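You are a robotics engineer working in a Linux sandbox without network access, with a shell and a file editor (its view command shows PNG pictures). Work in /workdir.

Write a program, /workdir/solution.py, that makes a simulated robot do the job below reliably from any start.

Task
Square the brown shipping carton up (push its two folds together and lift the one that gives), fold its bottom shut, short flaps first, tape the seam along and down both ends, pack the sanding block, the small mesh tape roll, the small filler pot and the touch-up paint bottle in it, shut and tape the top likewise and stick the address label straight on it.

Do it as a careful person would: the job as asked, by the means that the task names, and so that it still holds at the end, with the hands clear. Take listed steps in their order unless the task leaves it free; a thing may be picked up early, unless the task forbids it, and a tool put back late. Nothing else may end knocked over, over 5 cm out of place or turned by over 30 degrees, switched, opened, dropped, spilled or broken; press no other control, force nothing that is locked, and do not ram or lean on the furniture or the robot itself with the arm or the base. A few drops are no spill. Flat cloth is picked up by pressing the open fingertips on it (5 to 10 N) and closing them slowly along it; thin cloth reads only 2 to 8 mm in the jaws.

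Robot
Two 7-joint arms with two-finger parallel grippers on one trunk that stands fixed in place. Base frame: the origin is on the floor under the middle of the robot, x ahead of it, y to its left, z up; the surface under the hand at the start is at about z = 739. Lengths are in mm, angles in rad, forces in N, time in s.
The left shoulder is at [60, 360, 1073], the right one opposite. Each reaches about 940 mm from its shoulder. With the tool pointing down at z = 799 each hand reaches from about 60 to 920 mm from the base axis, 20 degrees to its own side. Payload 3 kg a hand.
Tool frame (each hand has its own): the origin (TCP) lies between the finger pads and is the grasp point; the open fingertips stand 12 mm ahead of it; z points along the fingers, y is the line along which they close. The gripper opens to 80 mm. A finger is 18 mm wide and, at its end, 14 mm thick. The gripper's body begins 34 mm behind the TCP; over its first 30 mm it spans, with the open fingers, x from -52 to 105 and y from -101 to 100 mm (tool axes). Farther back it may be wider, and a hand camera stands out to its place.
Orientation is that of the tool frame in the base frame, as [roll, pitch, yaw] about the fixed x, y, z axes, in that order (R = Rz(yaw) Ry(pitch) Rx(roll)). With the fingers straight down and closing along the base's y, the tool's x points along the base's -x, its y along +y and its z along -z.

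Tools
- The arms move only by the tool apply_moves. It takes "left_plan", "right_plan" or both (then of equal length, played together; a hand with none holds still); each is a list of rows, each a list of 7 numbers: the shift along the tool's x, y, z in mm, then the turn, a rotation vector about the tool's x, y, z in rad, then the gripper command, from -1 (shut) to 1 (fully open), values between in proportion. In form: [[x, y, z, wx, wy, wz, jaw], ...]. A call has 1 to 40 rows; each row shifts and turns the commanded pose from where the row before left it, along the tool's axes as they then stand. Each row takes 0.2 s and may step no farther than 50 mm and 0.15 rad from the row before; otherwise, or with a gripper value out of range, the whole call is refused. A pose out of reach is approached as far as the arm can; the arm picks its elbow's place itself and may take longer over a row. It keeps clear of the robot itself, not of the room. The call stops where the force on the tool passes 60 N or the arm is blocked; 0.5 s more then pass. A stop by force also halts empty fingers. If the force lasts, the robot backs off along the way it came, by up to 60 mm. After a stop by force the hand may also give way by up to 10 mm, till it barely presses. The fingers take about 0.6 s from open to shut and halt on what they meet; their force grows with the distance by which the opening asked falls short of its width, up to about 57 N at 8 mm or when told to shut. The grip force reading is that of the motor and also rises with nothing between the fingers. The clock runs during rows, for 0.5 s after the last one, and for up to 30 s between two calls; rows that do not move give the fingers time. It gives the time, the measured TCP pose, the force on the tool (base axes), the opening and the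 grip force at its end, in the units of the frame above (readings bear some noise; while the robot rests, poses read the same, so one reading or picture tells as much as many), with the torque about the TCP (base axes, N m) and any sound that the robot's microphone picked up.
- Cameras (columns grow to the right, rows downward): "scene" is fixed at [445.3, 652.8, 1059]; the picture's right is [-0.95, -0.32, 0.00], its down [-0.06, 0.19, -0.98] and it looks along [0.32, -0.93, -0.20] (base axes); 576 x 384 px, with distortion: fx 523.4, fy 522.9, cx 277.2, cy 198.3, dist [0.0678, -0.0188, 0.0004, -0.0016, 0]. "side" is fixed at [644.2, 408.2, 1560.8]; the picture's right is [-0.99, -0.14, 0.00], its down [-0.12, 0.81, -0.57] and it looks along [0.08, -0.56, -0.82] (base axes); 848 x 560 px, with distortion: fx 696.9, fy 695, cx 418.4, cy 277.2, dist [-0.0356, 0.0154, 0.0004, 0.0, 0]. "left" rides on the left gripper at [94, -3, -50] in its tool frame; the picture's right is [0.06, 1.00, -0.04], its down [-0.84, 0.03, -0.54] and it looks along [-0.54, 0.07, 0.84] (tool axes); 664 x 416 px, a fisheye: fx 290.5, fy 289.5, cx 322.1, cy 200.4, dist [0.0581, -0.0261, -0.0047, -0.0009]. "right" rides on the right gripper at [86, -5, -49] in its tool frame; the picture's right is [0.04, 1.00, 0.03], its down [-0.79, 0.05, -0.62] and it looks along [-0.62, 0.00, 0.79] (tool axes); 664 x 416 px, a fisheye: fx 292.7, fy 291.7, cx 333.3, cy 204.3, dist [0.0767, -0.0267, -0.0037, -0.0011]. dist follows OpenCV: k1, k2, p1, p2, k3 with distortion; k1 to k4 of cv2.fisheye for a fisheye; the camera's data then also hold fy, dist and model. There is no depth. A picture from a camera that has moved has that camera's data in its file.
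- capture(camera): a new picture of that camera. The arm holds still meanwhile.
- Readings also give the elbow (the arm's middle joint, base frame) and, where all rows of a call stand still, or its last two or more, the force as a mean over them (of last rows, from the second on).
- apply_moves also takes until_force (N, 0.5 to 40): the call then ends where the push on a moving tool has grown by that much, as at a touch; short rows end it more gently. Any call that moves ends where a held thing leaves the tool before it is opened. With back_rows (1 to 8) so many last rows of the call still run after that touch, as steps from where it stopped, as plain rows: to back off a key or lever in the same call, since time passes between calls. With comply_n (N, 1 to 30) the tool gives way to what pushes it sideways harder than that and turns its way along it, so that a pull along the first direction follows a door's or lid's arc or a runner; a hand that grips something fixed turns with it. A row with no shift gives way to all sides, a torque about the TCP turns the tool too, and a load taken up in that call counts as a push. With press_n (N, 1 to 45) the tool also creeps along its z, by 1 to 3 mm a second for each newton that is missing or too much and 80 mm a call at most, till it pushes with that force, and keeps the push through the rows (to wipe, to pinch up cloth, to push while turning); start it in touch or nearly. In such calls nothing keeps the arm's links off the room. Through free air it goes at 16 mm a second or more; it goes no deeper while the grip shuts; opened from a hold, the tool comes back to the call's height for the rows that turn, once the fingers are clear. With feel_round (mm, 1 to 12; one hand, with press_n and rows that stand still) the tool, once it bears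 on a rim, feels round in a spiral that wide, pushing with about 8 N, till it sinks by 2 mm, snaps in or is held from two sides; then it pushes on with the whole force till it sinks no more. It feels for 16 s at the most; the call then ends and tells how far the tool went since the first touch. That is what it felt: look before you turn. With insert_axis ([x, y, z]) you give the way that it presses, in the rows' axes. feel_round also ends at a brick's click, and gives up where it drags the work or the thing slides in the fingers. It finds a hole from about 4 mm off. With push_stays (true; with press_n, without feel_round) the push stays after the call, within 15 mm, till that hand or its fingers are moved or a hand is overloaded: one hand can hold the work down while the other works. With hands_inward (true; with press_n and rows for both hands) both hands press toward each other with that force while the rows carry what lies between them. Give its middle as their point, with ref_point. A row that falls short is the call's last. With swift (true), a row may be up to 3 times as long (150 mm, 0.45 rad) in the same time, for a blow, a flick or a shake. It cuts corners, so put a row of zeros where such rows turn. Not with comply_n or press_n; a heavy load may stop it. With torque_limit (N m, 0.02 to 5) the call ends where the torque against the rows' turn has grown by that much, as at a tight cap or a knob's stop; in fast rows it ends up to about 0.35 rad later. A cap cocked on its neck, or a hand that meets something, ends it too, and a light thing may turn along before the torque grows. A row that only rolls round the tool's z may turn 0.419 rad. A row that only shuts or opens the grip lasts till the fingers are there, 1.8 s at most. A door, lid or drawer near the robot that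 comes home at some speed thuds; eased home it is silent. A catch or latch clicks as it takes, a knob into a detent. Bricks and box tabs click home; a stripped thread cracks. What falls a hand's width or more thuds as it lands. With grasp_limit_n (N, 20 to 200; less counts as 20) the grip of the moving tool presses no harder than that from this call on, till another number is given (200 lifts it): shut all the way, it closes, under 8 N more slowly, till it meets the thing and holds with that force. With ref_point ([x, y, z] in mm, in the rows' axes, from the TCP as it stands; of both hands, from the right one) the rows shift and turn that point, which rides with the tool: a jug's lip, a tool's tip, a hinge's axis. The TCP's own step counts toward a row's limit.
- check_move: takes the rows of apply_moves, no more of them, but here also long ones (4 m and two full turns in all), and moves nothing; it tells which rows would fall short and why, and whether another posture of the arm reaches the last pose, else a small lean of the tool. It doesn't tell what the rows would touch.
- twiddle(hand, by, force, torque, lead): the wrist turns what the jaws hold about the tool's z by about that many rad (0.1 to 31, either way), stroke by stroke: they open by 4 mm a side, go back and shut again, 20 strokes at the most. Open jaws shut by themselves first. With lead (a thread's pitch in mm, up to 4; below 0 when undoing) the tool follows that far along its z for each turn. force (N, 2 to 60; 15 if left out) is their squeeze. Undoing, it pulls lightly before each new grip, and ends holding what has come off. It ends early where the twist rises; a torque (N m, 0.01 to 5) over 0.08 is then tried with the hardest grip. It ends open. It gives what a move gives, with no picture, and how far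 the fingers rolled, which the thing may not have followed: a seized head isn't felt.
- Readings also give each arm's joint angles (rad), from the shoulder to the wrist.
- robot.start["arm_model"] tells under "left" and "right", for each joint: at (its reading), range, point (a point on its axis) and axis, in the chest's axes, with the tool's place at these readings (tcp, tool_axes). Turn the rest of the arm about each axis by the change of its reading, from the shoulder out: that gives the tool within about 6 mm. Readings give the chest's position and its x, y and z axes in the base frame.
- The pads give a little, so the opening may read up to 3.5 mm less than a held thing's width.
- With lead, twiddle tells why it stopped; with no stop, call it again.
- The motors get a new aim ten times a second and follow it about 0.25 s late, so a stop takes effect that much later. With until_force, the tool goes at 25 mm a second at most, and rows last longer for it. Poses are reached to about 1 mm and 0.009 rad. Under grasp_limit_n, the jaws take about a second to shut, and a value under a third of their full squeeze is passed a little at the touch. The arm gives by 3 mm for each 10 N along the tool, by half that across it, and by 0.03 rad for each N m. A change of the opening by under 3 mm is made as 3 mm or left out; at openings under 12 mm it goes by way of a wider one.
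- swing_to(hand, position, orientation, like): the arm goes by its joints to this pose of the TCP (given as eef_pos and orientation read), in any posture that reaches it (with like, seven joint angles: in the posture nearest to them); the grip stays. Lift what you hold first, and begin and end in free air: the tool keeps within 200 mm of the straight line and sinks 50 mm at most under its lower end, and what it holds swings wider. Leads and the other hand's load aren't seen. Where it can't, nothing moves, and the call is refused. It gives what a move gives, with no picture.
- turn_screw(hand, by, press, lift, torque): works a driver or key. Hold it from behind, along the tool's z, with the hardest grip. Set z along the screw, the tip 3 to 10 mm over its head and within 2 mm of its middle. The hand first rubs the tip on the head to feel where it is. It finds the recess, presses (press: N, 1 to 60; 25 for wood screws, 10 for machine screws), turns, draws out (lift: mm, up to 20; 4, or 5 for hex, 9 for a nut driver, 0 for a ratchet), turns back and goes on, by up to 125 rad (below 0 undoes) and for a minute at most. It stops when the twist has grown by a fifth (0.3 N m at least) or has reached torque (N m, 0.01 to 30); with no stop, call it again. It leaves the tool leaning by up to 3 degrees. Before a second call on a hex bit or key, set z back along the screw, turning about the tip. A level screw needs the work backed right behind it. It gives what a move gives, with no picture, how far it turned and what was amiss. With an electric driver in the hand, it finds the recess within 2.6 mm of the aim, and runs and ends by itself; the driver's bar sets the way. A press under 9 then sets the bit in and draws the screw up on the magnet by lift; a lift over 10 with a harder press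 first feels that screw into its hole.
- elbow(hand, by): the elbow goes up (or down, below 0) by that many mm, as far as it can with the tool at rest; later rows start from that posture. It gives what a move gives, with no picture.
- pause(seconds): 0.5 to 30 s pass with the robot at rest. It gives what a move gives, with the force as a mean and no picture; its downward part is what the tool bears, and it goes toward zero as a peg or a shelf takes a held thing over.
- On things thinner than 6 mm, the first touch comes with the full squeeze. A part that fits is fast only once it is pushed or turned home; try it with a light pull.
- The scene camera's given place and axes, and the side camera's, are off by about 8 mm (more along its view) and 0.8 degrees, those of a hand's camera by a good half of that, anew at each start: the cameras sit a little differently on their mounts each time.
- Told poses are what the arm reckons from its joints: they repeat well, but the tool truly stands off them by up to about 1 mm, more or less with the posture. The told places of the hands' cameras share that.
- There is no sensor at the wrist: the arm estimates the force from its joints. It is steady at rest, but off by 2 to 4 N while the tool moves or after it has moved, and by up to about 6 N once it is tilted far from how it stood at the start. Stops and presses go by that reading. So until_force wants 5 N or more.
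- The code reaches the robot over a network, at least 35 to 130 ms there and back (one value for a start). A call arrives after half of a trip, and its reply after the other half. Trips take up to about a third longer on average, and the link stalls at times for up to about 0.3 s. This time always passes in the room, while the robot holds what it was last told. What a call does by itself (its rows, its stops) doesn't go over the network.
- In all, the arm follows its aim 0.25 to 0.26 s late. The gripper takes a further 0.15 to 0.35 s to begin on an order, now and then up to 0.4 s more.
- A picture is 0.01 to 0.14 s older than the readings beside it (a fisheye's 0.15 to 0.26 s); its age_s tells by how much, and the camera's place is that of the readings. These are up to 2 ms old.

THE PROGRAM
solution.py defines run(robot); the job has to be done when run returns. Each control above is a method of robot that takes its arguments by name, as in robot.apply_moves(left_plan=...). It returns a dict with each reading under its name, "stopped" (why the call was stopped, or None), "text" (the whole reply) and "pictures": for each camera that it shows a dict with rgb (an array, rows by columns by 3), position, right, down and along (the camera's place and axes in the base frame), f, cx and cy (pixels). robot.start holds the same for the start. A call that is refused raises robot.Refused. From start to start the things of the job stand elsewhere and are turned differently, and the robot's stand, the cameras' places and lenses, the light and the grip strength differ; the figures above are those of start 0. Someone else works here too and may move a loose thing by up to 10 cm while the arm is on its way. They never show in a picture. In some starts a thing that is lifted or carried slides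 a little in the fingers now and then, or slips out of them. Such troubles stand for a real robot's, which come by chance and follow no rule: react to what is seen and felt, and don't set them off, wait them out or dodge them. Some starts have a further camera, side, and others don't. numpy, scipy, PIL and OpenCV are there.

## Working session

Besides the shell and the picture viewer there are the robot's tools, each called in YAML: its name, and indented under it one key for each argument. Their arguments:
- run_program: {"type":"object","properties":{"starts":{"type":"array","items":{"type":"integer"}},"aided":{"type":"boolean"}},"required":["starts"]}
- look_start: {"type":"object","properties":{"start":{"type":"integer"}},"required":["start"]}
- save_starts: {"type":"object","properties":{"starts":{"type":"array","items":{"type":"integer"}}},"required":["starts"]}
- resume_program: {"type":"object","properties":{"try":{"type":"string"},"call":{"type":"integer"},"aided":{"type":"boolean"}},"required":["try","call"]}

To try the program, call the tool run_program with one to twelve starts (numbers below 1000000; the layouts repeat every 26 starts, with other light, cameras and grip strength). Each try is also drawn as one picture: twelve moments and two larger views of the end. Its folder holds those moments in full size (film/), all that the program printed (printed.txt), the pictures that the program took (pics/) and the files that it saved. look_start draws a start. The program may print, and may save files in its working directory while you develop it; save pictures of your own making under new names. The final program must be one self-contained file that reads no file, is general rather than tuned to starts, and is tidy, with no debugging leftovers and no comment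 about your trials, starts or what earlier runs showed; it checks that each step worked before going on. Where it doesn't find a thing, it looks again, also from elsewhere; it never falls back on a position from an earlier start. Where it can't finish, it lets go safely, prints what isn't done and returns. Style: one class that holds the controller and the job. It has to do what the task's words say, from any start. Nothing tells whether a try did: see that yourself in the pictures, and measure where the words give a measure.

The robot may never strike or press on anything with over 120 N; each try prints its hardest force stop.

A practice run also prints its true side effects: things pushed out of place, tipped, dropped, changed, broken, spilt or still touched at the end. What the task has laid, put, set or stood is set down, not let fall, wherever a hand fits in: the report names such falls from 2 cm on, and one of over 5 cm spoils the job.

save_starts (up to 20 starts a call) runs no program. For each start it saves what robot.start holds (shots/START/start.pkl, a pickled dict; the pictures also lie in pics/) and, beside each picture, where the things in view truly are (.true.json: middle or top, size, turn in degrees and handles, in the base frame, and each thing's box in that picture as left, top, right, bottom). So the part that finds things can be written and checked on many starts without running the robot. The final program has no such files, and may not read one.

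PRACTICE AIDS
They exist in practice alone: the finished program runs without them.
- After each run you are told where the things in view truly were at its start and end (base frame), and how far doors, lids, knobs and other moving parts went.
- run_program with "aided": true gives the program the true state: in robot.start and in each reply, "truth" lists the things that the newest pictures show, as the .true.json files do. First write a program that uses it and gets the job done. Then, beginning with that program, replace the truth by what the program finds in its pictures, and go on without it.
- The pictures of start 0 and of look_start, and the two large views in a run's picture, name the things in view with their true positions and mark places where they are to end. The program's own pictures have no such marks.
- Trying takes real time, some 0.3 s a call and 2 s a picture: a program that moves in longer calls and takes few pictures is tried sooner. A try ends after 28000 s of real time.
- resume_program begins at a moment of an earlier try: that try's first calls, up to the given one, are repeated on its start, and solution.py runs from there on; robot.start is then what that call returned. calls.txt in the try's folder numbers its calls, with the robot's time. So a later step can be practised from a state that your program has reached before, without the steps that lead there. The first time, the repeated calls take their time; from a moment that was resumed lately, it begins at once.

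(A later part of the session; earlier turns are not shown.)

```bash
cd /workdir && sed -n 1,420p dev/job.py
```

```text
import numpy as np
import cv2
from types import SimpleNamespace as Thing
from scipy.spatial.transform import Rotation

UP = np.array([0., 0., 1.])
HANDS = ('left', 'right')
SHOULDER = np.array([60., 360.])
WORK_YAW = -10
TOP = 103


def unit(v):
    v = np.asarray(v, float)
    return v / np.linalg.norm(v)


def sin(deg):
    return np.sin(np.radians(deg))


def cos(deg):
    return np.cos(np.radians(deg))


def rot(axis, deg):
    return Rotation.from_rotvec(unit(axis) * np.radians(deg)).as_matrix()


def pose(point, R, tip=(0, 0, 0)):
    """The pose with axes R that brings its own point `tip` to `point`."""
    T = np.eye(4)
    T[:3, :3] = R
    T[:3, 3] = point - R @ np.asarray(tip, float)
    return T


def axes(z, x):
    z = unit(z)
    x = unit(np.asarray(x) - z * np.dot(x, z))
    return np.column_stack([x, np.cross(z, x), z])


def between(A, B, s):
    w = Rotation.from_matrix(A[:3, :3].T @ B[:3, :3]).as_rotvec()
    return pose(A[:3, 3] * (1 - s) + B[:3, 3] * s, A[:3, :3] @ Rotation.from_rotvec(w * s).as_matrix())


def shifted(T, by):
    return pose(T[:3, 3] + by, T[:3, :3])


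def apart(A, B):
    return np.linalg.norm(A[:3, 3] - B[:3, 3]), Rotation.from_matrix(A[:3, :3].T @ B[:3, :3]).magnitude()


class Trouble(Exception):
    pass


class Packer:
    STEPS = ['survey', 'make_room', 'square', 'brace', 'steer', 'stand', 'short_bottom', 'long_bottom', 'fetch_gun', 'shut_bottom', 'tape_bottom', 'return_gun', 'turn_over', 'pack', 'short_top', 'long_top', 'fetch_again', 'shut_top', 'tape_top', 'return_again', 'label']

    def __init__(self, robot):
        self.robot = robot
        self.now = robot.start
        self.jaw = {h: 80. for h in HANDS}
        self.aim = {h: self.at(h) for h in HANDS}
        self.home = dict(self.aim)
        self.unsure = {h: False for h in HANDS}
        self.model = robot.start.get('arm_model')
        self.shoulder = {'left': np.array([60, 360, 1073.]), 'right': np.array([60, -360, 1073.])}

    # ---- moving

    def call(self, name, **args):
        reply = getattr(self.robot, name)(**args)
        if 'left_eef_pos' in reply:
            self.now = reply
        return reply

    def at(self, hand):
        return pose(np.array(self.now[hand + '_eef_pos']), Rotation.from_euler('xyz', self.now[hand + '_orientation']).as_matrix())

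    def force(self, hand):
        return np.array(self.now[hand + '_contact_force'])

    def gap(self, hand):
        return self.now[hand + '_finger_gap']

    def give(self, hand):
        return (self.at(hand) - self.aim[hand])[:3, 3]

    def go(self, left=None, right=None, jaw=None, speed=240., turn=.74, wait=0, **options):
        ways = {h: p if isinstance(p, list) else [p] for h, p in zip(HANDS, (left, right)) if p is not None}
        for h in jaw or {}:
            self.jaw[h] = jaw[h]
            ways.setdefault(h, [self.aim[h]])
        count = max(map(len, ways.values()))
        track = {h: [self.aim[h]] for h in ways}
        for i in range(count):
            legs = {h: (track[h][-1], way[min(i, len(way) - 1)]) for h, way in ways.items()}
            far, angle = np.max([apart(*leg) for leg in legs.values()], axis=0)
            n = max(1, int(np.ceil(max(far / speed, angle / turn) * 5 - 1e-6)))
            for h, leg in legs.items():
                track[h] += [between(*leg, (k + 1) / n) for k in range(n)]
        rows = {}
        for h, way in track.items():
            way += way[-1:] * wait
            steps = [np.linalg.inv(A) @ B for A, B in zip(way, way[1:])]
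            rows[h] = [[*map(float, D[:3, 3]), *map(float, Rotation.from_matrix(D[:3, :3]).as_rotvec()), self.jaw[h] / 40 - 1] for D in steps]
        for first in range(0, len(rows[h]), 40):
            stopped = self.call('apply_moves', **{h + '_plan': rows[h][first:first + 40] for h in rows}, **options)['stopped']
            if stopped:
                break
        for h, way in track.items():
            load = np.linalg.norm(self.force(h))
            cut_short = bool(stopped) or h + ' hand out of reach' in self.now['text'] or apart(self.at(h), way[-1])[0] > 5 + load
            self.aim[h] = self.at(h) if cut_short or self.unsure[h] and load < 4 else way[-1]
            self.unsure[h] = cut_short or self.unsure[h] and (load >= 4 or apart(way[0], way[-1])[0] < 15)
        return stopped

    def swing(self, hand, T):
        model = self.model[hand]
        away = T[:2, 3] - model['point'][0][:2]
        like = [float(np.arctan2(away[1], away[0]) * np.sign(model['axis'][0][2])), .2, 0, 2, 0, 1, 0]
        self.call('swing_to', hand=hand, position=T[:3, 3].tolist(), orientation=Rotation.from_matrix(T[:3, :3]).as_euler('xyz').tolist(), like=like)
        self.aim[hand] = T

    def look(self, *hands):
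        self.call('pause', seconds=.5)
        return [self.call('capture', camera=hand)['pictures'][hand] for hand in hands]

    def look_round(self):
        def view(x, y, up, turn, pitch):
            return pose(np.array([x, y, 739. + up]), rot(UP, turn) @ rot([0, 1, 0], pitch) @ axes(-UP, [-1, 0, 0]))
        pictures = []
        for left, right in (((520, 250, 280, 0, 0), (520, -450, 280, 0, 0)), ((640, 60, 240, -60, 0), (660, -500, 220, -50, 0)),
                            ((680, 180, 200, 50, 0), (640, -360, 240, 60, 0)), ((600, 60, 270, 0, 22), (640, -330, 270, 0, 22))):
            self.go(view(*left), view(*right))
            pictures += self.look(*HANDS)
        return pictures

    # ---- the carton's frame

    def place(self, centre, yaw):
        self.centre, self.yaw = np.array([centre[0], centre[1], self.table]), yaw
        self.v = np.array([cos(yaw), sin(yaw), 0])
        self.u = np.cross(self.v, UP)

    def spot(self, right, away, up):
        return self.centre + right * self.u + away * self.v + up * UP

    def across(self, lean=0, pitch=0):
        """Fingers down, closing across the carton; lean moves the wrist right, pitch toward the robot."""
        return rot(self.v, lean) @ rot(self.u, pitch) @ axes(-UP, -self.v)

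    def along(self, side, lean=0, pitch=0):
        """Fingers down, closing along the carton, the camera and the lean outward."""
        return rot(self.v, side * lean) @ rot(self.u, pitch) @ axes(-UP, side * self.u)

    # ---- the job

    def gun_outline(self):
        """Discs (place, radius) that cover the lying tape gun."""
        middle, nose = self.gun
        discs = [(x, -17, 12) for x in range(-140, -20, 20)] + [(37, 9, 54), (100, -30, 25), (142, -50, 13), (132, -25, 8)]
        return [(middle + x * nose + y * np.cross(UP, nose), r) for x, y, r in discs]

    def make_room(self):
        """Slides the blank to where both hands get at its folds, if they don't where it lies."""
        right, away, hook = np.meshgrid(np.arange(-20, 61, 5), np.arange(-100, 1, 5), np.arange(-40, 41, 5))

        def crowding(discs, us, vs, margin):
            total = 0
            for place, r in discs:
                a, b = (place - self.centre) @ self.u - right, (place - self.centre) @ self.v - away
                total = total + np.maximum(margin + r - np.hypot(a - np.clip(a, *us), b - np.clip(b, *vs)), 0)
            return total
        middle = self.centre + right[..., None] * self.u + away[..., None] * self.v
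        wrist = middle - 200 * self.u + (hook[..., None] - 72) * self.v
        tall = [(g.place, g.width / 2) for name, g in self.goods.items() if name != 'block']
        cost = (crowding(tall, (-280, -200), (hook - 45, hook + 15), 8) + crowding(self.gun_outline(), (0, 205), (-136, 136), 5)
                + crowding(self.gun_outline(), (200, 232), (hook / 3 - 42, hook / 3 + 42), 5) + .5 * np.maximum(-.4 * away - right, 0)
                + np.maximum(np.linalg.norm(wrist[..., :2] - SHOULDER, axis=-1) - 765, 0) + 2 * np.maximum(85 - (middle - self.edge) @ self.inward, 0)
                + .05 * np.hypot(right, away) + 2 * (np.hypot(right, away) > 0) + .02 * abs(hook + 15))
        right, away, self.hook = (float(a.flat[cost.argmin()]) for a in (right, away, hook))
        self.choose_site()
        if right or away:
            self.slide(right, away, 8)
            self.find_blank()

    def slide(self, right, away, height):
        def finger(a, b, up):
            return pose(self.spot(a, b, height + up), self.across(), (0, 0, 12))
        self.go(right=[finger(0, 0, 100), finger(0, 0, 20)], jaw={'right': 80})
        self.go(right=[finger(0, 0, 0), finger(right, away, 0), finger(right, away, 20)], speed=50)
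        self.go(right=finger(100, 0, 190))

    def square(self):
        def lifter(a, up, lean):
            return pose(self.spot(205 + a, self.hook, up), self.across(-lean, 20), (8, 40, 12))

        def stop(a, up, lean):
            return pose(self.spot(205 + a, self.hook / 3, up), self.along(1, lean), (-9, 0, 12))

        def arc(t, press=0):
            slide = -np.interp(t, [15, 25, 40, 65], [0, 55, 120, 195])
            k = np.interp(t, [13, 25, 45], [8, 4, 3])
            lean = np.interp(t, [15, 35, 45, 68, 82, 90], [-18, -6, 3, 22, 24, 37])
            climb = max(0, 117 * sin(lean) - 55 * cos(lean) - 3)
            heel = max(0, 43 * cos(lean) - 52 * sin(lean) - (43 * sin(lean) + 52 * cos(lean)) * cos(t) / sin(t))
            return (lifter(slide - 170 - (240 - k) * cos(t), 4 + (240 - k) * sin(t) - press, np.interp(t, [13, 40, 55, 73], [7, 20, 20, 5])),
                    stop(slide + 4 * sin(t) - (k + climb) * cos(t) + heel + 2 * (lean < -10), 4.5 + 18 * max(0, sin(lean)) + climb, lean))
        self.go([lifter(-410, 120, 7), lifter(-410, 90, 7)], [stop(12, 120, -18), stop(12, 90, -18)], jaw={'right': 50})
        self.look(*HANDS)
        self.go([lifter(-417, 15, 7), lifter(-417, 2.5, 7)], [stop(10, 10, -18), stop(10, 2.5, -18)])
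        for s, lift in ((4, 0), (5, 10), (7, 55), (10, 55), (12, 55)):
            self.go(lifter(-410 + s, 2.5 + lift, 7), stop(-s + 3, 2.5, -18), speed=40)
        self.go(*map(list, zip(*[arc(t) for t in range(15, 71, 5)], arc(74), arc(74, 4))), speed=80)
        self.go(*map(list, zip(*[arc(t, 4) for t in (78, 82, 86, 90)])), speed=80)
        self.place(self.spot(-73, 0, 0), self.yaw)

    def brace(self):
        def presser(a, up):
            return pose(self.spot(a, 0, up), self.along(1, 40), (9, 0, 12))

        def folder(t, off=0):
            r = 50
            return pose(self.spot(0, -46 - r * cos(t) - (2 + off) * sin(t), 246 - r * sin(t) + (2 + off) * cos(t)), self.along(-1, 0, 40), (0, -40, 12))
        self.go(right=[shifted(self.aim['right'], 15 * self.u), presser(125, 275), presser(61, 275)], jaw={'right': 70})
        self.go(right=[presser(61, 247), presser(62, 239)], speed=60)
        L = self.aim['left']
        self.go(left=[shifted(L, 4 * UP), shifted(L, 25 * UP - 15 * self.u), shifted(L, 50 * UP - 60 * self.v - 40 * self.u), shifted(folder(0, 40), -60 * self.u), folder(0, 20)])
        self.go(left=[folder(t) for t in range(0, 101, 10)], speed=80)
        self.go(left=[folder(t, 10) for t in range(100, 19, -20)] + [folder(0, 40), self.aside(-1, 186)])
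        self.go(right=[presser(37, 245), presser(37, 280), presser(170, 280)], speed=150)
        self.look('left')

    def tip(self, depth, height, grip, roll, slant):
        """Takes the carton between both hands and gives it a quarter turn, its near side going up."""
        def clamp(side, out, turned, lift=0):
            turn = rot(self.u, -turned)
            middle = self.spot(0, 0, (height * cos(turned) + depth * sin(turned)) / 2 + lift)
            R = rot(self.u, -turned - roll) @ axes(self.v * sin(slant) - side * self.u * cos(slant), -self.v)
            return pose(middle + turn @ (side * (89 + out) * self.u + grip[0] * self.v + grip[1] * UP), R, (9, 0, 12))
        self.both(lambda s: [clamp(s, 70, 90 - roll, 120), clamp(s, 60, 0, 45), clamp(s, 40, 0)], jaw={'left': 0, 'right': 80})
        self.both(lambda s: clamp(s, -8, 0), speed=60)
        self.both(lambda s: clamp(s, -8, 0, 25))
        self.place(self.site, WORK_YAW)
        self.both(lambda s: [clamp(s, -8, t, 25) for t in range(0, 91, 15)])
        self.both(lambda s: [clamp(s, -8, 90, -2), clamp(s, 25, 90)], speed=60)
        self.both(lambda s: [clamp(s, 60, 90, 30), clamp(s, 70, 90 - roll, 170)])

    def both(self, way, **options):
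        return self.go(way(-1), way(1), **options)

    def choose_site(self):
        """A place that both arms reach well, within the blank's own outline or well clear of the goods."""
        turn = abs(self.yaw - WORK_YAW)
        room = 190 - 89 * cos(turn) - 124 * sin(turn)
        spots = np.array([self.spot(a, b, 0) for a in np.arange(-200, room, 4) for b in range(-150, 1, 5)])
        stretch = np.linalg.norm(spots[:, :2] - SHOULDER, axis=1)
        gaps = {name: np.linalg.norm(np.maximum(abs((g.place - spots) @ rot(UP, WORK_YAW))[:, :2] - [130, 89], 0), axis=1) for name, g in self.goods.items()}
        crowded = np.maximum(np.minimum((self.centre - spots) @ self.u - room, 125 - np.min(list(gaps.values()), axis=0)), 110 - gaps['block'])
        cost = (5 * np.maximum(88 - (spots - self.edge) @ self.inward, 0) + 5 * np.maximum(crowded, 0) + np.maximum(2 * (stretch - 758), .5 * (758 - stretch))
                + .5 * abs(645 - spots[:, 0]) + 3 * np.maximum(606 - spots[:, 0], 0) + .1 * np.linalg.norm(spots - self.centre, axis=1))
        self.site = spots[cost.argmin()]

    def steer(self):
        def pinch(up):
            return pose(self.spot(65, -108, 234 + up), self.across(-5))
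        self.go(right=[pinch(70), pinch(0)], jaw={'right': 80})
        self.go(jaw={'right': 0}, wait=3)
        self.place(self.site + 18 * self.u, WORK_YAW)
        self.go(right=pinch(0), speed=80, turn=.4)
        self.go(jaw={'right': 60}, wait=2)
        self.go(right=pinch(70))

    def stand(self):
        self.look('left')
        self.place(self.site, WORK_YAW)
        self.tip(271, 248, (-9, 57), 0, 13)

    def aside(self, side, rim):
        return pose(max(self.site, self.centre, key=lambda p: -side * p[1]) + [-120, -side * 240 + 30, rim + 170], axes(-UP, [-1, 0, 0]))

    def ready(self, rim):
        self.both(lambda s: self.aside(s, rim), jaw={'left': 80, 'right': 80})
        for hand in HANDS:
            q = self.now[hand + '_joint angles']
            if abs(q[2]) > .45 or abs(q[4]) > 1:
                self.swing(hand, self.aim[hand])

    def fold_short(self, rim, creased):
        def point(end, right, r, t, off):
            return self.spot(right, end * (122 - r * sin(t) + (2 + off) * cos(t)), rim - 4.5 + r * cos(t) + (2 + off) * sin(t))

        def near(t, off=0):
            r, edge = (77, 54) if t < 60 else (63, 40)
            return pose(point(-1, -30, r, t, off), rot(UP, -15) @ self.along(-1, 5, 30), (0, edge, 12))

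        def far(t, off=0):
            return pose(point(1, 45, 78, t, off), self.along(1, 3, np.interp(t, [30, 80], [12, 0])), (0, -40, 12))

        def pin(t, off=0):
            return pose(point(1, 45, 55, t, off), self.along(1, 5), (0, 12, 12))
        self.ready(rim)
        self.locate(*HANDS)
        if creased:
            self.go(right=[shifted(pin(45, 15), 70 * UP), pin(45, 15)], jaw={'right': 0})
            self.go(right=[pin(t) for t in range(50, 91, 10)] + [pin(90, -5)], speed=80)
            self.locate('left')
            self.go(left=[shifted(near(0, 50), 60 * UP - 60 * self.u), near(0, 30)])
            self.go(left=[near(t) for t in range(0, 91, 10)] + [near(90, -2)], speed=80)
            self.go(right=[pin(60, 5), shifted(pin(45, 15), 25 * UP)])
            self.go(right=[shifted(far(35), 20 * UP)], jaw={'right': 80}, wait=2)
        else:
            self.go([shifted(near(0, 50), 60 * UP - 60 * self.u), near(0, 20)], [shifted(far(0, 20), 50 * UP), far(0, 20)])
            self.go([near(t) for t in range(0, 41, 10)], [far(t) for t in range(0, 41, 10)], speed=80)
            self.go(left=[near(t) for t in range(50, 91, 10)] + [near(90, -2)], speed=80)
        self.go(right=[far(t) for t in range(40, 91, 10)] + [far(90, -2)], speed=80)
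        self.go(left=[shifted(near(90, 10), -8 * self.v), shifted(near(90, 30), -70 * self.v), pose(self.spot(-70, -160, rim + 125), self.along(-1, 10)), self.aside(-1, rim)])

    def fold_long(self, rim):
        def side_flap(s, t, off=0):
            r, edge = (79, -9) if t < 60 else (61, 9)
            return pose(self.spot(s * (87 - r * sin(t) + (2 + off) * cos(t)), 0, rim + r * cos(t) + (2 + off) * sin(t)), self.along(s, 35 - 5 * s), (edge, 0, 12))

        def fold(s):
            return [side_flap(s, t, -3) for t in range(0, 91, 10)] + [side_flap(s, 90, -6)] * (s < 0)
        self.locate('left')
        self.go(left=[shifted(side_flap(-1, 0, 60), 40 * UP - 40 * self.v), side_flap(-1, 0, 30)])
        self.go(left=fold(-1), speed=80)
        self.go(right=[shifted(self.aim['right'], 110 * UP), shifted(side_flap(1, 0, 40), 60 * UP), side_flap(1, 0, 25)])
        self.go(right=fold(1), speed=80)
        self.both(lambda s: [side_flap(s, t, 3) for t in (80, 60, 40, 20)] + [shifted(side_flap(s, 0, 40), 80 * UP)])

    def short_bottom(self):
        self.fold_short(186, True)

    def long_bottom(self):
        self.fold_long(186)

    def gun_pose(self, away, up, steep, right=0):
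        """The right hand's pose that has the gun's roller there, its nose so many degrees down."""
        R = rot(self.u, -steep) @ axes(-self.u, -self.v)
        return pose(self.spot(right, away, up), R, self.roller)

    def fetch_gun(self):
        middle, nose = self.find_gun()
        grip = pose(middle - 33 * nose - 17 * np.cross(UP, nose), axes(-UP, -nose))
        self.gun_rest, self.roller = grip, np.array([-175., -33.5, 0])
        self.go(right=[pose(self.spot(220, -100, 330), self.across(25)), shifted(grip, 150 * UP)], jaw={'right': 80})
        self.look('right')
        self.go(right=shifted(grip, 70 * UP))
        self.look('right')
        self.go(jaw={'right': 40})
        self.go(right=grip, speed=100)
        self.go(jaw={'right': 0}, wait=3, grasp_limit_n=200)
        self.look('right')
        self.go(right=[shifted(grip, up * UP) for up in (5, 15, 30, 130)], speed=120)
        self.go(right=self.gun_pose(120, 280, 45, 220), speed=150)
        self.look('right')

    def shut(self, rim):
        def presser(up):
            return pose(self.spot(0, 10, rim + up), rot(UP, -35) @ self.across(0, 22), (9, 0, 12))
        self.go(left=self.aside(-1, rim))
        self.locate('left')
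        self.go(left=[pose(self.spot(-170, -60, rim + 150), self.across(-25)), presser(110)], jaw={'left': 80})
        self.go(left=presser(50), speed=100)
        self.go(left=presser(20), speed=60)
        self.go(left=presser(-5), speed=60)

    def tape(self, rim):
        def steady(up):
            return pose(self.spot(-60, 0, rim + up), self.along(-1, 25), (9, 0, 12))
        self.place(self.spot(-2, 0, 0), self.yaw)
        self.go(right=[self.gun_pose(130, rim + 70, 50, 150), self.gun_pose(156, rim + 10, 62, 40), self.gun_pose(150, rim - 45, 74)])
        way = [self.gun_pose(128, rim - 45, 74), self.gun_pose(130, rim - 5, 74)]
        way += [self.gun_pose(124 + 8 * cos(t), rim + 2 + 8 * sin(t), 74) for t in (0, 30, 60, 90)]
        self.go(right=way + [self.gun_pose(80, rim + 11, 80)], speed=50)
        self.go(left=[shifted(self.aim['left'], 20 * UP), shifted(steady(20), -60 * self.u)])
        self.go(right=[self.gun_pose(30, rim + 11, 70), self.gun_pose(-70, rim + 10, 42)], speed=80)
        self.go(left=steady(20))
        self.go(left=steady(-5), speed=60)
        way = [self.gun_pose(-124 - 10 * sin(t), rim + 2 + 8 * cos(t), 36) for t in (0, 30, 60, 90)]
        self.go(right=way + [self.gun_pose(-125, rim - 10, 36), self.gun_pose(-125, rim - 41, 36)], speed=50)
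        for steep in range(49, 62, 3):
            self.go(right=[self.gun_pose(-127, rim - 41, t) for t in range(steep - 10 * (steep == 49), steep + 1, 5)], speed=80)
            if 'snap' in self.now['text']:
                break
        self.go(right=self.gun_pose(-160, rim - 40, steep), speed=80)
        self.go([steady(30), shifted(steady(120), -150 * self.u)], [self.gun_pose(-150, rim + 40, 55, 100), self.gun_pose(0, rim + 100, 20, 250)])
        self.go(left=self.aside(-1, rim))
        self.look(*HANDS)

    def return_gun(self):
        self.go(right=[shifted(self.gun_rest, up * UP) for up in (130, 40, 25)], speed=130)
        self.go(right=self.gun_rest, speed=50)
        self.go(jaw={'right': 40}, wait=3)
        self.go(right=shifted(self.gun_rest, 250 * UP))

    def turn_over(self):
        self.ready(186)
        self.locate(*HANDS)
        self.tip(248, 188, (-52, 58), 60, 4)
        self.look(*HANDS)
        self.tip(188, 248, (-22, 51), 0, 14)

    def shut_bottom(self):
        self.shut(186)

    def tape_bottom(self):
        self.tape(186)

    def short_top(self):
        self.fold_short(TOP, False)
```

```bash
cd /workdir && sed -n 420,550p dev/job.py
```

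```text
    def long_top(self):
        self.fold_long(TOP)

    def shut_top(self):
        self.shut(TOP)

    def tape_top(self):
        self.tape(TOP)

    def fetch_again(self):
        self.fetch_gun()

    def return_again(self):
        self.return_gun()

    def clearance(self, T, jaw, things):
        """How far the hand at this pose keeps from these upright things."""
        parts = [(x, s * (jaw / 2 + y), z) for x in (-10, 0, 10) for s in (-1, 1) for y, z in ((0, 12), (14, 12), (21, -6), (26, -20))]
        parts += [(s * x, y, z) for s in (-1, 1) for y in range(-100, 101, 20) for x, z in ((21, -34), (32, -55), (32, -100))]
        parts += [(x, y, z) for x in (-52, 75, 108) for y in (-16, 16) for z in (-43, -85)]
        points = np.array(parts) @ T[:3, :3].T + T[:3, 3]
        least = 99
        for thing in things:
            p = (points - thing.place) @ rot(UP, thing.yaw)
            radius = thing.width / 2 * (thing.width == thing.length)
            d = abs(p[:, :2]) - [thing.width / 2 - radius, thing.length / 2 - radius]
            beside = np.linalg.norm(np.maximum(d, 0), axis=1) + np.minimum(d.max(axis=1), 0) - radius
            least = min(least, np.maximum(beside, p[:, 2]).min())
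        return least

    def stretch(self, hand, T):
        """The distance from shoulder to wrist that this pose takes; an arm has 719 mm."""
        x, y, z = (T[:3, 3] - self.shoulder[hand]) @ T[:3, :3]
        return np.hypot(np.hypot(x, y) - 88, z - 210)

    def plan_grip(self, name):
        thing = self.goods[name]
        others = [g for g in self.goods.values() if g is not thing] + [Thing(place=self.spot(0, 0, 190), width=248, length=178, yaw=self.yaw)]
        turns = np.arange(-100, 151, 10) if name != 'block' else (thing.yaw - self.yaw) % 180 - np.array([0, 180])
        choices = sorted((abs(tilt) + .5 * abs(lean - 6) + .05 * abs(turn - 45), turn, lean, tilt)
                         for turn in turns if -110 < turn < 160 for lean in range(-12, 25, 6) for tilt in range(-18, 19, 6))
        best = np.inf, None, None
        for cost, turn, lean, tilt in choices:
            grip = pose(thing.place - (3 if name == 'roll' else 7) * UP, rot(UP, turn) @ self.along(-1, lean, tilt))
            cost += 5 * max(0, self.stretch('left', grip) - 708)
            if cost < best[0]:
                cost += 5 * max(0, 10 - self.clearance(grip, thing.width + 14, others))
                best = min(best, (cost, grip, lean), key=lambda b: b[0])
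        return best[1:]

    def pick(self, name):
        grip, lean = self.plan_grip(name)
        width = self.goods[name].width
        above = shifted(grip, (self.table + 270 - grip[2, 3]) * UP - 20 * unit(np.r_[grip[:2, 3] - SHOULDER, 0]))
        self.go(left=[pose(self.spot(-150, 0, 280), self.across()), above, shifted(grip, 60 * UP)], jaw={'left': 80})
        self.look('left')
        self.locate('right')
        self.go(jaw={'left': min(width + 14, 80)})
        self.go(left=grip, speed=80)
        self.go(jaw={'left': 0}, wait=2, grasp_limit_n=20)
        self.go(left=shifted(grip, 70 * UP), speed=100)
        self.go(left=[above, pose(self.spot(-100, 0, 280), self.across())])
        del self.goods[name]
        return width, grip[2, 3] - self.table - 6, lean

    def pack(self):
        def inside(up, share=1.):
            return pose(self.spot(-side * (27 + 1.1 * lean * share), away * share, up), self.along(side, lean * share, tilt * share))
        self.ready(TOP + 20)
        self.locate(*HANDS)
        for name, side, away, tilt in (('roll', -1, -34, -20), ('bottle', -1, 21, 7), ('pot', 1, -3, 0), ('block', 1, -3, 0)):
            floor = 4 + height if name == 'block' else 4 - .5 * min(tilt, 0)
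            height = self.goods[name].height
            width, hang, lean = self.pick(name)
            lean = np.clip(lean, 6, 6 if name == 'block' else 9)
            while tilt < -10 and self.stretch('left', inside(floor + hang)) > 710:
                tilt, away = tilt + 1, away + 1
            self.go(left=inside(270, 0))
            self.look('left')
            self.go(left=[inside(260, 0), inside(135, 0), inside(115), inside(floor + hang + 25)], speed=120)
            self.go(left=inside(floor + hang - 6), until_force=6)
            self.go(jaw={'left': 80 if name == 'bottle' else width + 8}, wait=2)
            self.go(left=[inside(115), inside(135, 0), inside(270, 0)], speed=150)
        self.go(left=pose(self.spot(-100, 0, 300), self.across()))

    def label(self):
        def taker(back, up):
            return pose(middle - (34 + back) * way + up * UP, axes(way - UP, np.cross(way, UP)), (0, 0, 12))

        def layer(away, up):
            return pose(self.spot(42, away, TOP + up), self.along(1, 0, 40), (0, 0, 12))

        def presser(away, up):
            return pose(self.spot(42, away, TOP + up), self.across(), (0, 0, 12))

        def holder(up):
            return pose(self.spot(17, 38, TOP + up), rot(UP, -28) @ self.along(-1, 25), (9, 0, 12))
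        self.ready(TOP)
        self.locate(*HANDS)
        middle, way = self.find_label()
        self.go(right=pose(middle - 70 * way + 100 * UP, axes(.3 * way - UP, -way)))
        self.look('right')
        for shift in range(0, 161, 10):
            right, away = -shift, -min(shift / 2, (self.centre - self.edge) @ self.inward - 65)
            if self.clearance(taker(22, 0), 30, [Thing(place=self.spot(right, away, TOP + 2), width=248, length=178, yaw=self.yaw)]) > 8:
                break
        if shift:
            self.go(left=shifted(self.aim['left'], right * self.u))
            self.slide(right, away, TOP - 4)
            self.place(self.spot(right, away, 0), self.yaw)
            self.ready(TOP)
            self.locate(*HANDS)
        self.go(right=[taker(40, 170), taker(22, 25)], jaw={'right': 30})
        self.look('right')
        self.go(right=[taker(22, -3), taker(0, -3), taker(-2, 14)], speed=60)
        self.go(jaw={'right': 0}, wait=3)
        self.go(right=[taker(5, 35), taker(25, 150)], speed=100)
        self.go(right=layer(-3, 130))
        self.look(*HANDS)
        self.go(shifted(holder(60), -110 * self.u), layer(-3, 90), jaw={'left': 0})
        self.go(right=[layer(-4, 82), layer(-27, 52), layer(-37, 24)], speed=40)
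        self.go(left=[holder(35), holder(-4)], speed=80)
        self.go(jaw={'right': 14}, wait=3)
        self.go(right=[layer(-54, 34), layer(-74, 40)], speed=40)
        self.go(right=layer(-90, 70), speed=40)
        self.go(left=[holder(30), shifted(holder(90), -130 * self.u), self.aside(-1, TOP)])
        self.go(right=[layer(-74, 80), presser(34, 40)], jaw={'right': 30})
        self.go(right=[presser(away, up) for away in (34, -4, -42) for up in (14, -2, -2, 14)], speed=60)
        self.go(right=presser(-50, 110), jaw={'right': 80})
        self.look(*HANDS)
```

```bash
cd /workdir && cat dev/eye.py && cat dev/data.py dev/looks.py dev/c5.py
```

```text
import itertools
import numpy as np
import cv2
from scipy.optimize import least_squares
from scipy.ndimage import gaussian_filter, gaussian_filter1d
from scipy.signal import fftconvolve
from job import *


def pixels(view, points):
    """Where these points show in a fisheye picture; far outside of it if they don't."""
    p = (np.asarray(points, float) - view.eye) @ view.R
    r = np.hypot(p[..., 0], p[..., 1]) + 1e-9
    t = np.arctan2(r, p[..., 2])
    spread = np.where(t < 1.03, t * np.polyval(view.lens, t * t), 9)
    return (p[..., :2] * (spread / r)[..., None] * view.f + view.c).astype(np.float32)


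def rays(view, places):
    """The directions, in the camera's axes, of these places in its picture."""
    a = (np.asarray(places, float) - view.c) / view.f
    spread = np.linalg.norm(a, axis=-1, keepdims=True) + 1e-9
    t = np.linspace(0, 1.2, 200)
    t = np.interp(spread, t * np.polyval(view.lens, t * t), t)
    return np.concatenate([a / spread * np.sin(t), np.cos(t)], -1)


def sample(image, places):
    return cv2.remap(image, places.astype(np.float32), None, cv2.INTER_LINEAR)


def outline(points):
    """A line through these points, as short strokes."""
    return np.stack([points[:-1], points[1:]], 1)


def box(middle, sides, eye, count=6):
    """The edges of a box with these three half sides; those hidden from the eye are NaN."""
    seen, edges = np.linalg.solve(np.transpose(sides), eye - middle), []
    for i, s, t in itertools.product(range(3), (-1, 1), (-1, 1)):
        centre = middle + s * sides[i - 1] + t * sides[i - 2] + (0 if max(s * seen[i - 1], t * seen[i - 2]) > 1 else np.nan)
        edges.append(outline(np.linspace(centre - sides[i], centre + sides[i], count + 1)))
    return np.concatenate(edges)


def ring(middle, a, b, first=0, last=360, count=20):
    angles = np.linspace(first, last, count + 1)[:, None]
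    return outline(middle + cos(angles) * a + sin(angles) * b)


def drum(middle, half, radius, eye):
    """The silhouette of a cylinder whose axis reaches `half` to either side of its middle."""
    half = half * np.sign((eye - middle) @ half)
    side = radius * unit(np.cross(half, eye - middle))
    front = np.cross(side, unit(half))
    limit = np.degrees(np.arccos(min(radius ** 2 / ((eye - middle) @ front), 1)))
    flanks = [outline(middle + cos(limit) * front + s * sin(limit) * side + np.linspace(-half, half, 6)) for s in (-1, 1)]
    return np.concatenate([ring(middle + half, front, side, limit, 360 - limit, 12), ring(middle - half, front, side, -limit, limit, 8), *flanks])


def likeness(tone, tint):
    """From 0 to 1, how near these colours are to a thing's: log red and blue over green, and their spreads."""
    return np.exp(-.5 * (((tone[..., 1:] / 2 - tint[:2]) / tint[2:]) ** 2).sum(-1))


def edge_profiles(view, strokes, reach):
    """How clear an edge the view shows along each stroke, moved sideways by -reach to reach pixels."""
    way = strokes[:, 1] - strokes[:, 0]
    normal = way[:, ::-1] * [1, -1] / np.linalg.norm(way, axis=1, keepdims=True)
    places = np.linspace(strokes[:, 0], strokes[:, 1], 8, axis=1)[:, :, None] + np.arange(-reach, reach + 1)[:, None] * normal[:, None, None]
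    tone, clear = (sample(image, places.reshape(len(way), -1, 2)).reshape(*places.shape[:3], -1) for image in (view.tone, view.clear))
    step = np.linalg.norm(np.gradient(tone.mean(1), axis=1), axis=2)
    around = gaussian_filter1d(step, 5, axis=1)
    return (step - around) / (around + .012) * clear.min((1, 3)), normal


def fit(views, model, guess, spread):
    """The numbers, within their spread of the guess, for which the model's edges show best; and how clearly they do."""
    best, spread, random = np.array(guess, float), np.array(spread, float), np.random.default_rng(0)
    for share in (1, .3, .1, .03):
        trials = random.uniform(-share, share, (int(3000 + 27000 * share), len(best))).astype(np.float32)
        trials[0] = 0
        scores, count = -(((best - guess) / spread + trials) ** 2).sum(1), 0
        for view in views:
            strokes = np.array([pixels(view, model(best + d, view.eye)) for d in [0 * spread, *np.diag(spread / 100)]])
            usable = np.isfinite(strokes).all((0, 2, 3)) & (np.linalg.norm(strokes[0, :, 0] - strokes[0, :, 1], axis=1) > 2.5)
            usable &= sample(view.clear, np.nan_to_num(strokes[0])).all(1)
            if usable.any():
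                strokes = strokes[:, usable]
                moves = 100 * (strokes[1:] - strokes[0]).mean(2)
                reach = int(min(share * np.linalg.norm(moves, axis=2).sum(0).max(), 250)) + 12
                profiles, normal = edge_profiles(view, strokes[0], reach)
                for profile, move in zip(gaussian_filter1d(profiles, reach / 40, axis=1), (moves * normal).sum(2).T):
                    scores += np.interp(trials @ move, np.arange(-reach, reach + 1), profile)
                count += usable.sum()
        best += trials[scores.argmax()] * spread
    return best, scores.max() / (count + 8)


def sweep(views, height, model, yaws, tint=None, patch=(0, 20), step=3):
    """Searches the whole bench, at this height, for the model's outline from above with a round patch of this tint in it."""
    xs, ys = np.arange(420, 1050, step), np.arange(-860, 640, step)
    plane = np.stack(np.meshgrid(xs, ys, [height]), -1)[:, :, 0]
    edges, alike, weights = 0, 0, .5
    for view in views:
        places = pixels(view, plane)
        tone = sample(view.tone, places)
        weight = cv2.erode(sample(view.clear, places), None) * np.minimum(350 / np.linalg.norm(plane - view.eye, axis=2), 1) ** 3
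        down, along = np.gradient(tone, axis=(0, 1))
        slope = ((along + 1j * down) ** 2).sum(2)
        edges, weights = edges + weight * slope / (abs(slope) + .002), weights + weight
        alike = alike + weight * (likeness(tone, tint) if tint else 1)
    radius = step * np.hypot(*np.mgrid[-15:16, -15:16])
    patch = ((radius >= patch[0]) & (radius <= patch[1])).astype(float)
    alike, edges = cv2.filter2D(alike / weights, -1, patch / patch.sum()), gaussian_filter(edges / weights, .8)
    best = -1, None
    for yaw in yaws:
        strokes = model((0, 0, yaw), np.array([1, 1, 1e6])) @ [1, 1j, 0] / step
        strokes = strokes[abs(strokes[:, 1] - strokes[:, 0]) > .5]
        way, dots = strokes[:, 1] - strokes[:, 0], np.linspace(*strokes.T, 30).round()
        rows, columns = int(abs(dots.imag).max()), int(abs(dots.real).max())
        stencil = np.zeros((2 * rows + 1, 2 * columns + 1), complex)
        np.add.at(stencil, (rows - dots.imag.astype(int), columns - dots.real.astype(int)), -way.conj() ** 2 / abs(way))
        score = fftconvolve(edges, stencil / abs(stencil).sum(), 'same').real * alike
        row, column = np.unravel_index(score.argmax(), score.shape)
        best = max(best, (score.max(), [xs[column], ys[row], yaw]))
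    return best[::-1]


TINTS = {'roll': (.07, -.6, .12, .22), 'bottle': (-.42, .5, .3, .25), 'pot': (1, -.02, .3, .22), 'block': (.51, -.19, .14, .16), 'gun': (.85, -.1, .35, .22), 'label': (0, 0, .12, .15)}


class Eye:
    def blank_edges(self, numbers, eye):
        x, y, yaw, rise = (*numbers, 0)[:4]
        top = [(-34, 136, 12), (202, 136, 13), (202, -136, 13), (-34, -136, 12)], [(-36, 132, 12), (-202, 132, 7), (-202, -132, 7), (-36, -132, 12)]
        lines = [leg for part in top for leg in zip(part, part[1:])] + [((u, 52 * s, 12), (u, 132 * s, 12)) for u in (-36.5, -32) for s in (-1, 1)]
        return np.concatenate([outline(np.linspace(a, b, 9)) for a, b in lines]) @ rot(UP, 90 - yaw) + [x, y, self.table + rise]

    def gun_edges(self, T, eye):
        """T has its origin on the roll's axis, x toward the nose and z from the plate to the hub."""
        x, y, z, middle = T[:3].T
        hub = ring(middle + 25 * z, 37.5 * x, 37.5 * y) + (0 if (eye - middle) @ z > 25 else np.nan)
        return np.concatenate([box(middle - 126 * x - 28 * y, [62 * x, 10 * y, 14 * z], eye), drum(middle, 25 * z, 54.5, eye), hub,
                               drum(middle + 109 * x - 62 * y, 26 * z, 12.5, eye)])

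    def lying_gun(self, numbers, eye):
        return self.gun_edges(pose(np.array([*numbers[:2], self.table + 29]), rot(UP, numbers[2])), eye)

    def label_edges(self, numbers, eye, height=75):
        x, y, yaw, rise = (*numbers, 0)[:4]
        return box(np.array([x, y, self.table + height + rise]), (rot(UP, yaw) * [57, 38, .05]).T, eye)

    def set_camera(self, view):
        picture, error = view.picture, self.mount[view.hand]
        R = np.column_stack([picture[k] for k in ('right', 'down', 'along')])
        view.eye, view.R = picture['position'] + R @ error[:3], R @ Rotation.from_rotvec(error[3:] / 600).as_matrix()

    def view(self, hand, picture, tool, gap):
        """A picture made ready for measuring; `clear` is where neither the fingers nor the lens's rim are in the way."""
        view = Thing(hand=hand, picture=picture, f=np.array([picture['f'], picture['fy']]), c=np.array([picture['cx'], picture['cy']]), lens=[*picture['dist'][::-1], 1])
        self.set_camera(view)
        red, green, blue = cv2.split(np.log(cv2.GaussianBlur(picture['rgb'].astype(np.float32), None, .7) + 8))
        view.tone = cv2.merge([(red + green + blue) / 3, 2 * (red - green), 2 * (blue - green)])
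        clear = (rays(view, np.stack(np.indices(red.shape)[::-1], -1))[..., 2] > .55).astype(np.uint8)
        for s in (-1, 1):
            finger = np.array([(x, s * (gap / 2 + y), z, 1) for x in (-11, 11) for y, z in ((0, 13), (15, 13), (24, -12), (27, -22), (0, -22), (0, -30))])
            corners = pixels(view, finger @ tool[:3].T).astype(np.int32)
            cv2.fillConvexPoly(clear, cv2.convexHull(corners[abs(corners).max(1) < 900]), 0)
        view.clear = cv2.erode(clear, np.ones((7, 7)), borderValue=0)
        return view

    def calibrate(self, views):
        """Finds how the cameras truly sit on the hands, from marks that show in several views."""
        marks, pairs = [], []
        for view in views:
            found, looks = cv2.SIFT_create(1500, contrastThreshold=.01).detectAndCompute(cv2.cvtColor(view.picture['rgb'], cv2.COLOR_RGB2GRAY), None)
            ways = rays(view, np.array([mark.pt for mark in found]) - .25)
            marks.append((ways[ways[:, 2] > .52], looks[ways[:, 2] > .52]))
        for i, j in itertools.combinations(range(len(views)), 2):
            same = np.array([(a.queryIdx, a.trainIdx) for a, b in cv2.BFMatcher().knnMatch(marks[i][1], marks[j][1], 2) if a.distance < .75 * b.distance], int).reshape(-1, 2)
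            a, b = marks[i][0][same[:, 0]], marks[j][0][same[:, 1]]
            moved = np.linalg.norm(a - b, axis=1) > .03
            pairs.append((i, j, a[moved], b[moved]))

        def misses(errors):
            self.mount = dict(zip(HANDS, errors.reshape(2, 6)))
            out = []
            for view in views:
                self.set_camera(view)
            for i, j, a, b in pairs:
                a, b, base = a @ views[i].R.T, b @ views[j].R.T, views[j].eye - views[i].eye
                m, n = np.cross(base, a), np.cross(base, b)
                out.append(300 * (m * b).sum(1) / np.sqrt((m * m + n * n).sum(1) + 1e3))
            return np.concatenate(out)
        errors = np.zeros(12)
        for gate in (15, 5, 2, 1.2):
            near = abs(misses(errors)) < gate
            errors = least_squares(lambda e: np.r_[misses(e)[near], e / 10], errors, loss='cauchy', f_scale=gate / 4).x
        misses(errors)
import sys, os; sys.path.insert(0,'/workdir/dev')
from looks import *
from eye import *
np.set_printoptions(precision=1,suppress=True,linewidth=200)
class E(Eye, Packer):
    def __init__(self, run, fresh=False):
        self.run=run; self.mount={h:np.zeros(6) for h in HANDS}; f='/workdir/runs/%s/mount.npy'%run
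        if fresh or not os.path.exists(f):
            self.calibrate(self.get('*survey*')[:8]); np.save(f,[self.mount[h] for h in HANDS])
        self.mount=dict(zip(HANDS,np.load(f)))
        self.table=self.get('*survey*')[0].picture['state']['table']
    def get(self,pat): return [self.view(p['hand'],p,p['tool'],p['gap']) for p in load(self.run+'/look_'+pat)]
RUNS=['060_start27','060_start29','060_start31','060_start33','060_start34','060_start37','058_start38']
def draw(v,strokes,col=(0,255,255),im=None,z=1):
    if im is None: im=cv2.resize((v.picture['rgb']*(.6+.4*v.clear[...,None])).astype(np.uint8),None,fx=z,fy=z,interpolation=cv2.INTER_CUBIC)
    for a,b in pixels(v,strokes):
        if np.isfinite([a,b]).all() and abs(a-b).max()<200: cv2.line(im,tuple((((a+.5)*z-.5)*16).astype(int).tolist()),tuple(((((a+b)/2+.5)*z-.5)*16).astype(int).tolist()),col,1,cv2.LINE_AA,4)
    return im
def wrap(a,m=360): return (a+m/2)%m-m/2
import pickle, glob, sys, numpy as np, cv2
sys.path.insert(0,'/workdir/dev')
import cam
def load(pat):
    out=[]
    for f in sorted(glob.glob('/workdir/runs/'+pat+'.pkl')):
        p=pickle.load(open(f,'rb')); p['file']=f[14:-4].replace('_start',':').replace('/look',''); out.append(p)
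    return out
def show(P,cols=4,w=400):
    ims=[]
    for p in P:
        im=p['rgb'] if isinstance(p,dict) else p
        if im.ndim==2: im=np.dstack([im]*3)
        im=cv2.resize(np.ascontiguousarray(im),None,fx=w/im.shape[1],fy=w/im.shape[1],interpolation=cv2.INTER_AREA)
        if isinstance(p,dict): cv2.putText(im,p['file'][4:],(2,12),0,.4,(0,255,255))
        ims.append(im)
    cam.save('/tmp/m.png',cam.tile(ims,cols))
if __name__=='__main__':
    show(sum((load(a) for a in sys.argv[3:]),[]),int(sys.argv[1]),int(sys.argv[2]))
from data import *
import time
for r in RUNS:
    e=E(r); V=e.get('*survey*'); T=V[-1].picture['T']; print(r); t0=time.time()
    t=T['C']; tr=np.r_[(t['centre']+rot(UP,t['yaw'])@[85,0,0])[:2],t['yaw']+90]
    g,s=sweep(V,e.table+11,e.blank_edges,np.arange(-60,61,2)); b,q=fit(V,e.blank_edges,g+[0],[10,10,2,10])
    print('  blank',g-tr,'%.2f'%s,b-np.r_[tr,0],'%.2f'%q, '%.1fs'%(time.time()-t0),end=' | ')
    b,q=fit(e.get('*square*'),e.blank_edges,b[:3],[50,50,5]); t=e.get('*square*')[0].picture['T']['C']; print(b-np.r_[(t['centre']+rot(UP,t['yaw'])@[85,0,0])[:2],t['yaw']+90],'%.2f'%q)
    t=T['red tape gun']; tr=np.r_[(t['centre']+rot(UP,t['yaw'])@[37,10,0])[:2],t['yaw']]
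    g,s=sweep(V,e.table+50,e.lying_gun,np.arange(-180,180,4),TINTS['gun'],(0,33)); b,q=fit(V,e.lying_gun,g,[10,10,5])
    print('  gun',g-tr,'%.2f'%s,b-tr,'%.2f'%q,end=' | ')
    t=T['address label']; tr=np.r_[t['centre'][:2],t['yaw']+90]
    g,s=sweep(V,e.table+75,e.label_edges,np.arange(-60,61,4),TINTS['label'],(0,33)); b,q=fit(V,e.label_edges,g+[0],[10,10,5,5])
    print('label',g-tr,'%.2f'%s,b-np.r_[tr,0],'%.2f'%q, '%.1fs'%(time.time()-t0))
```

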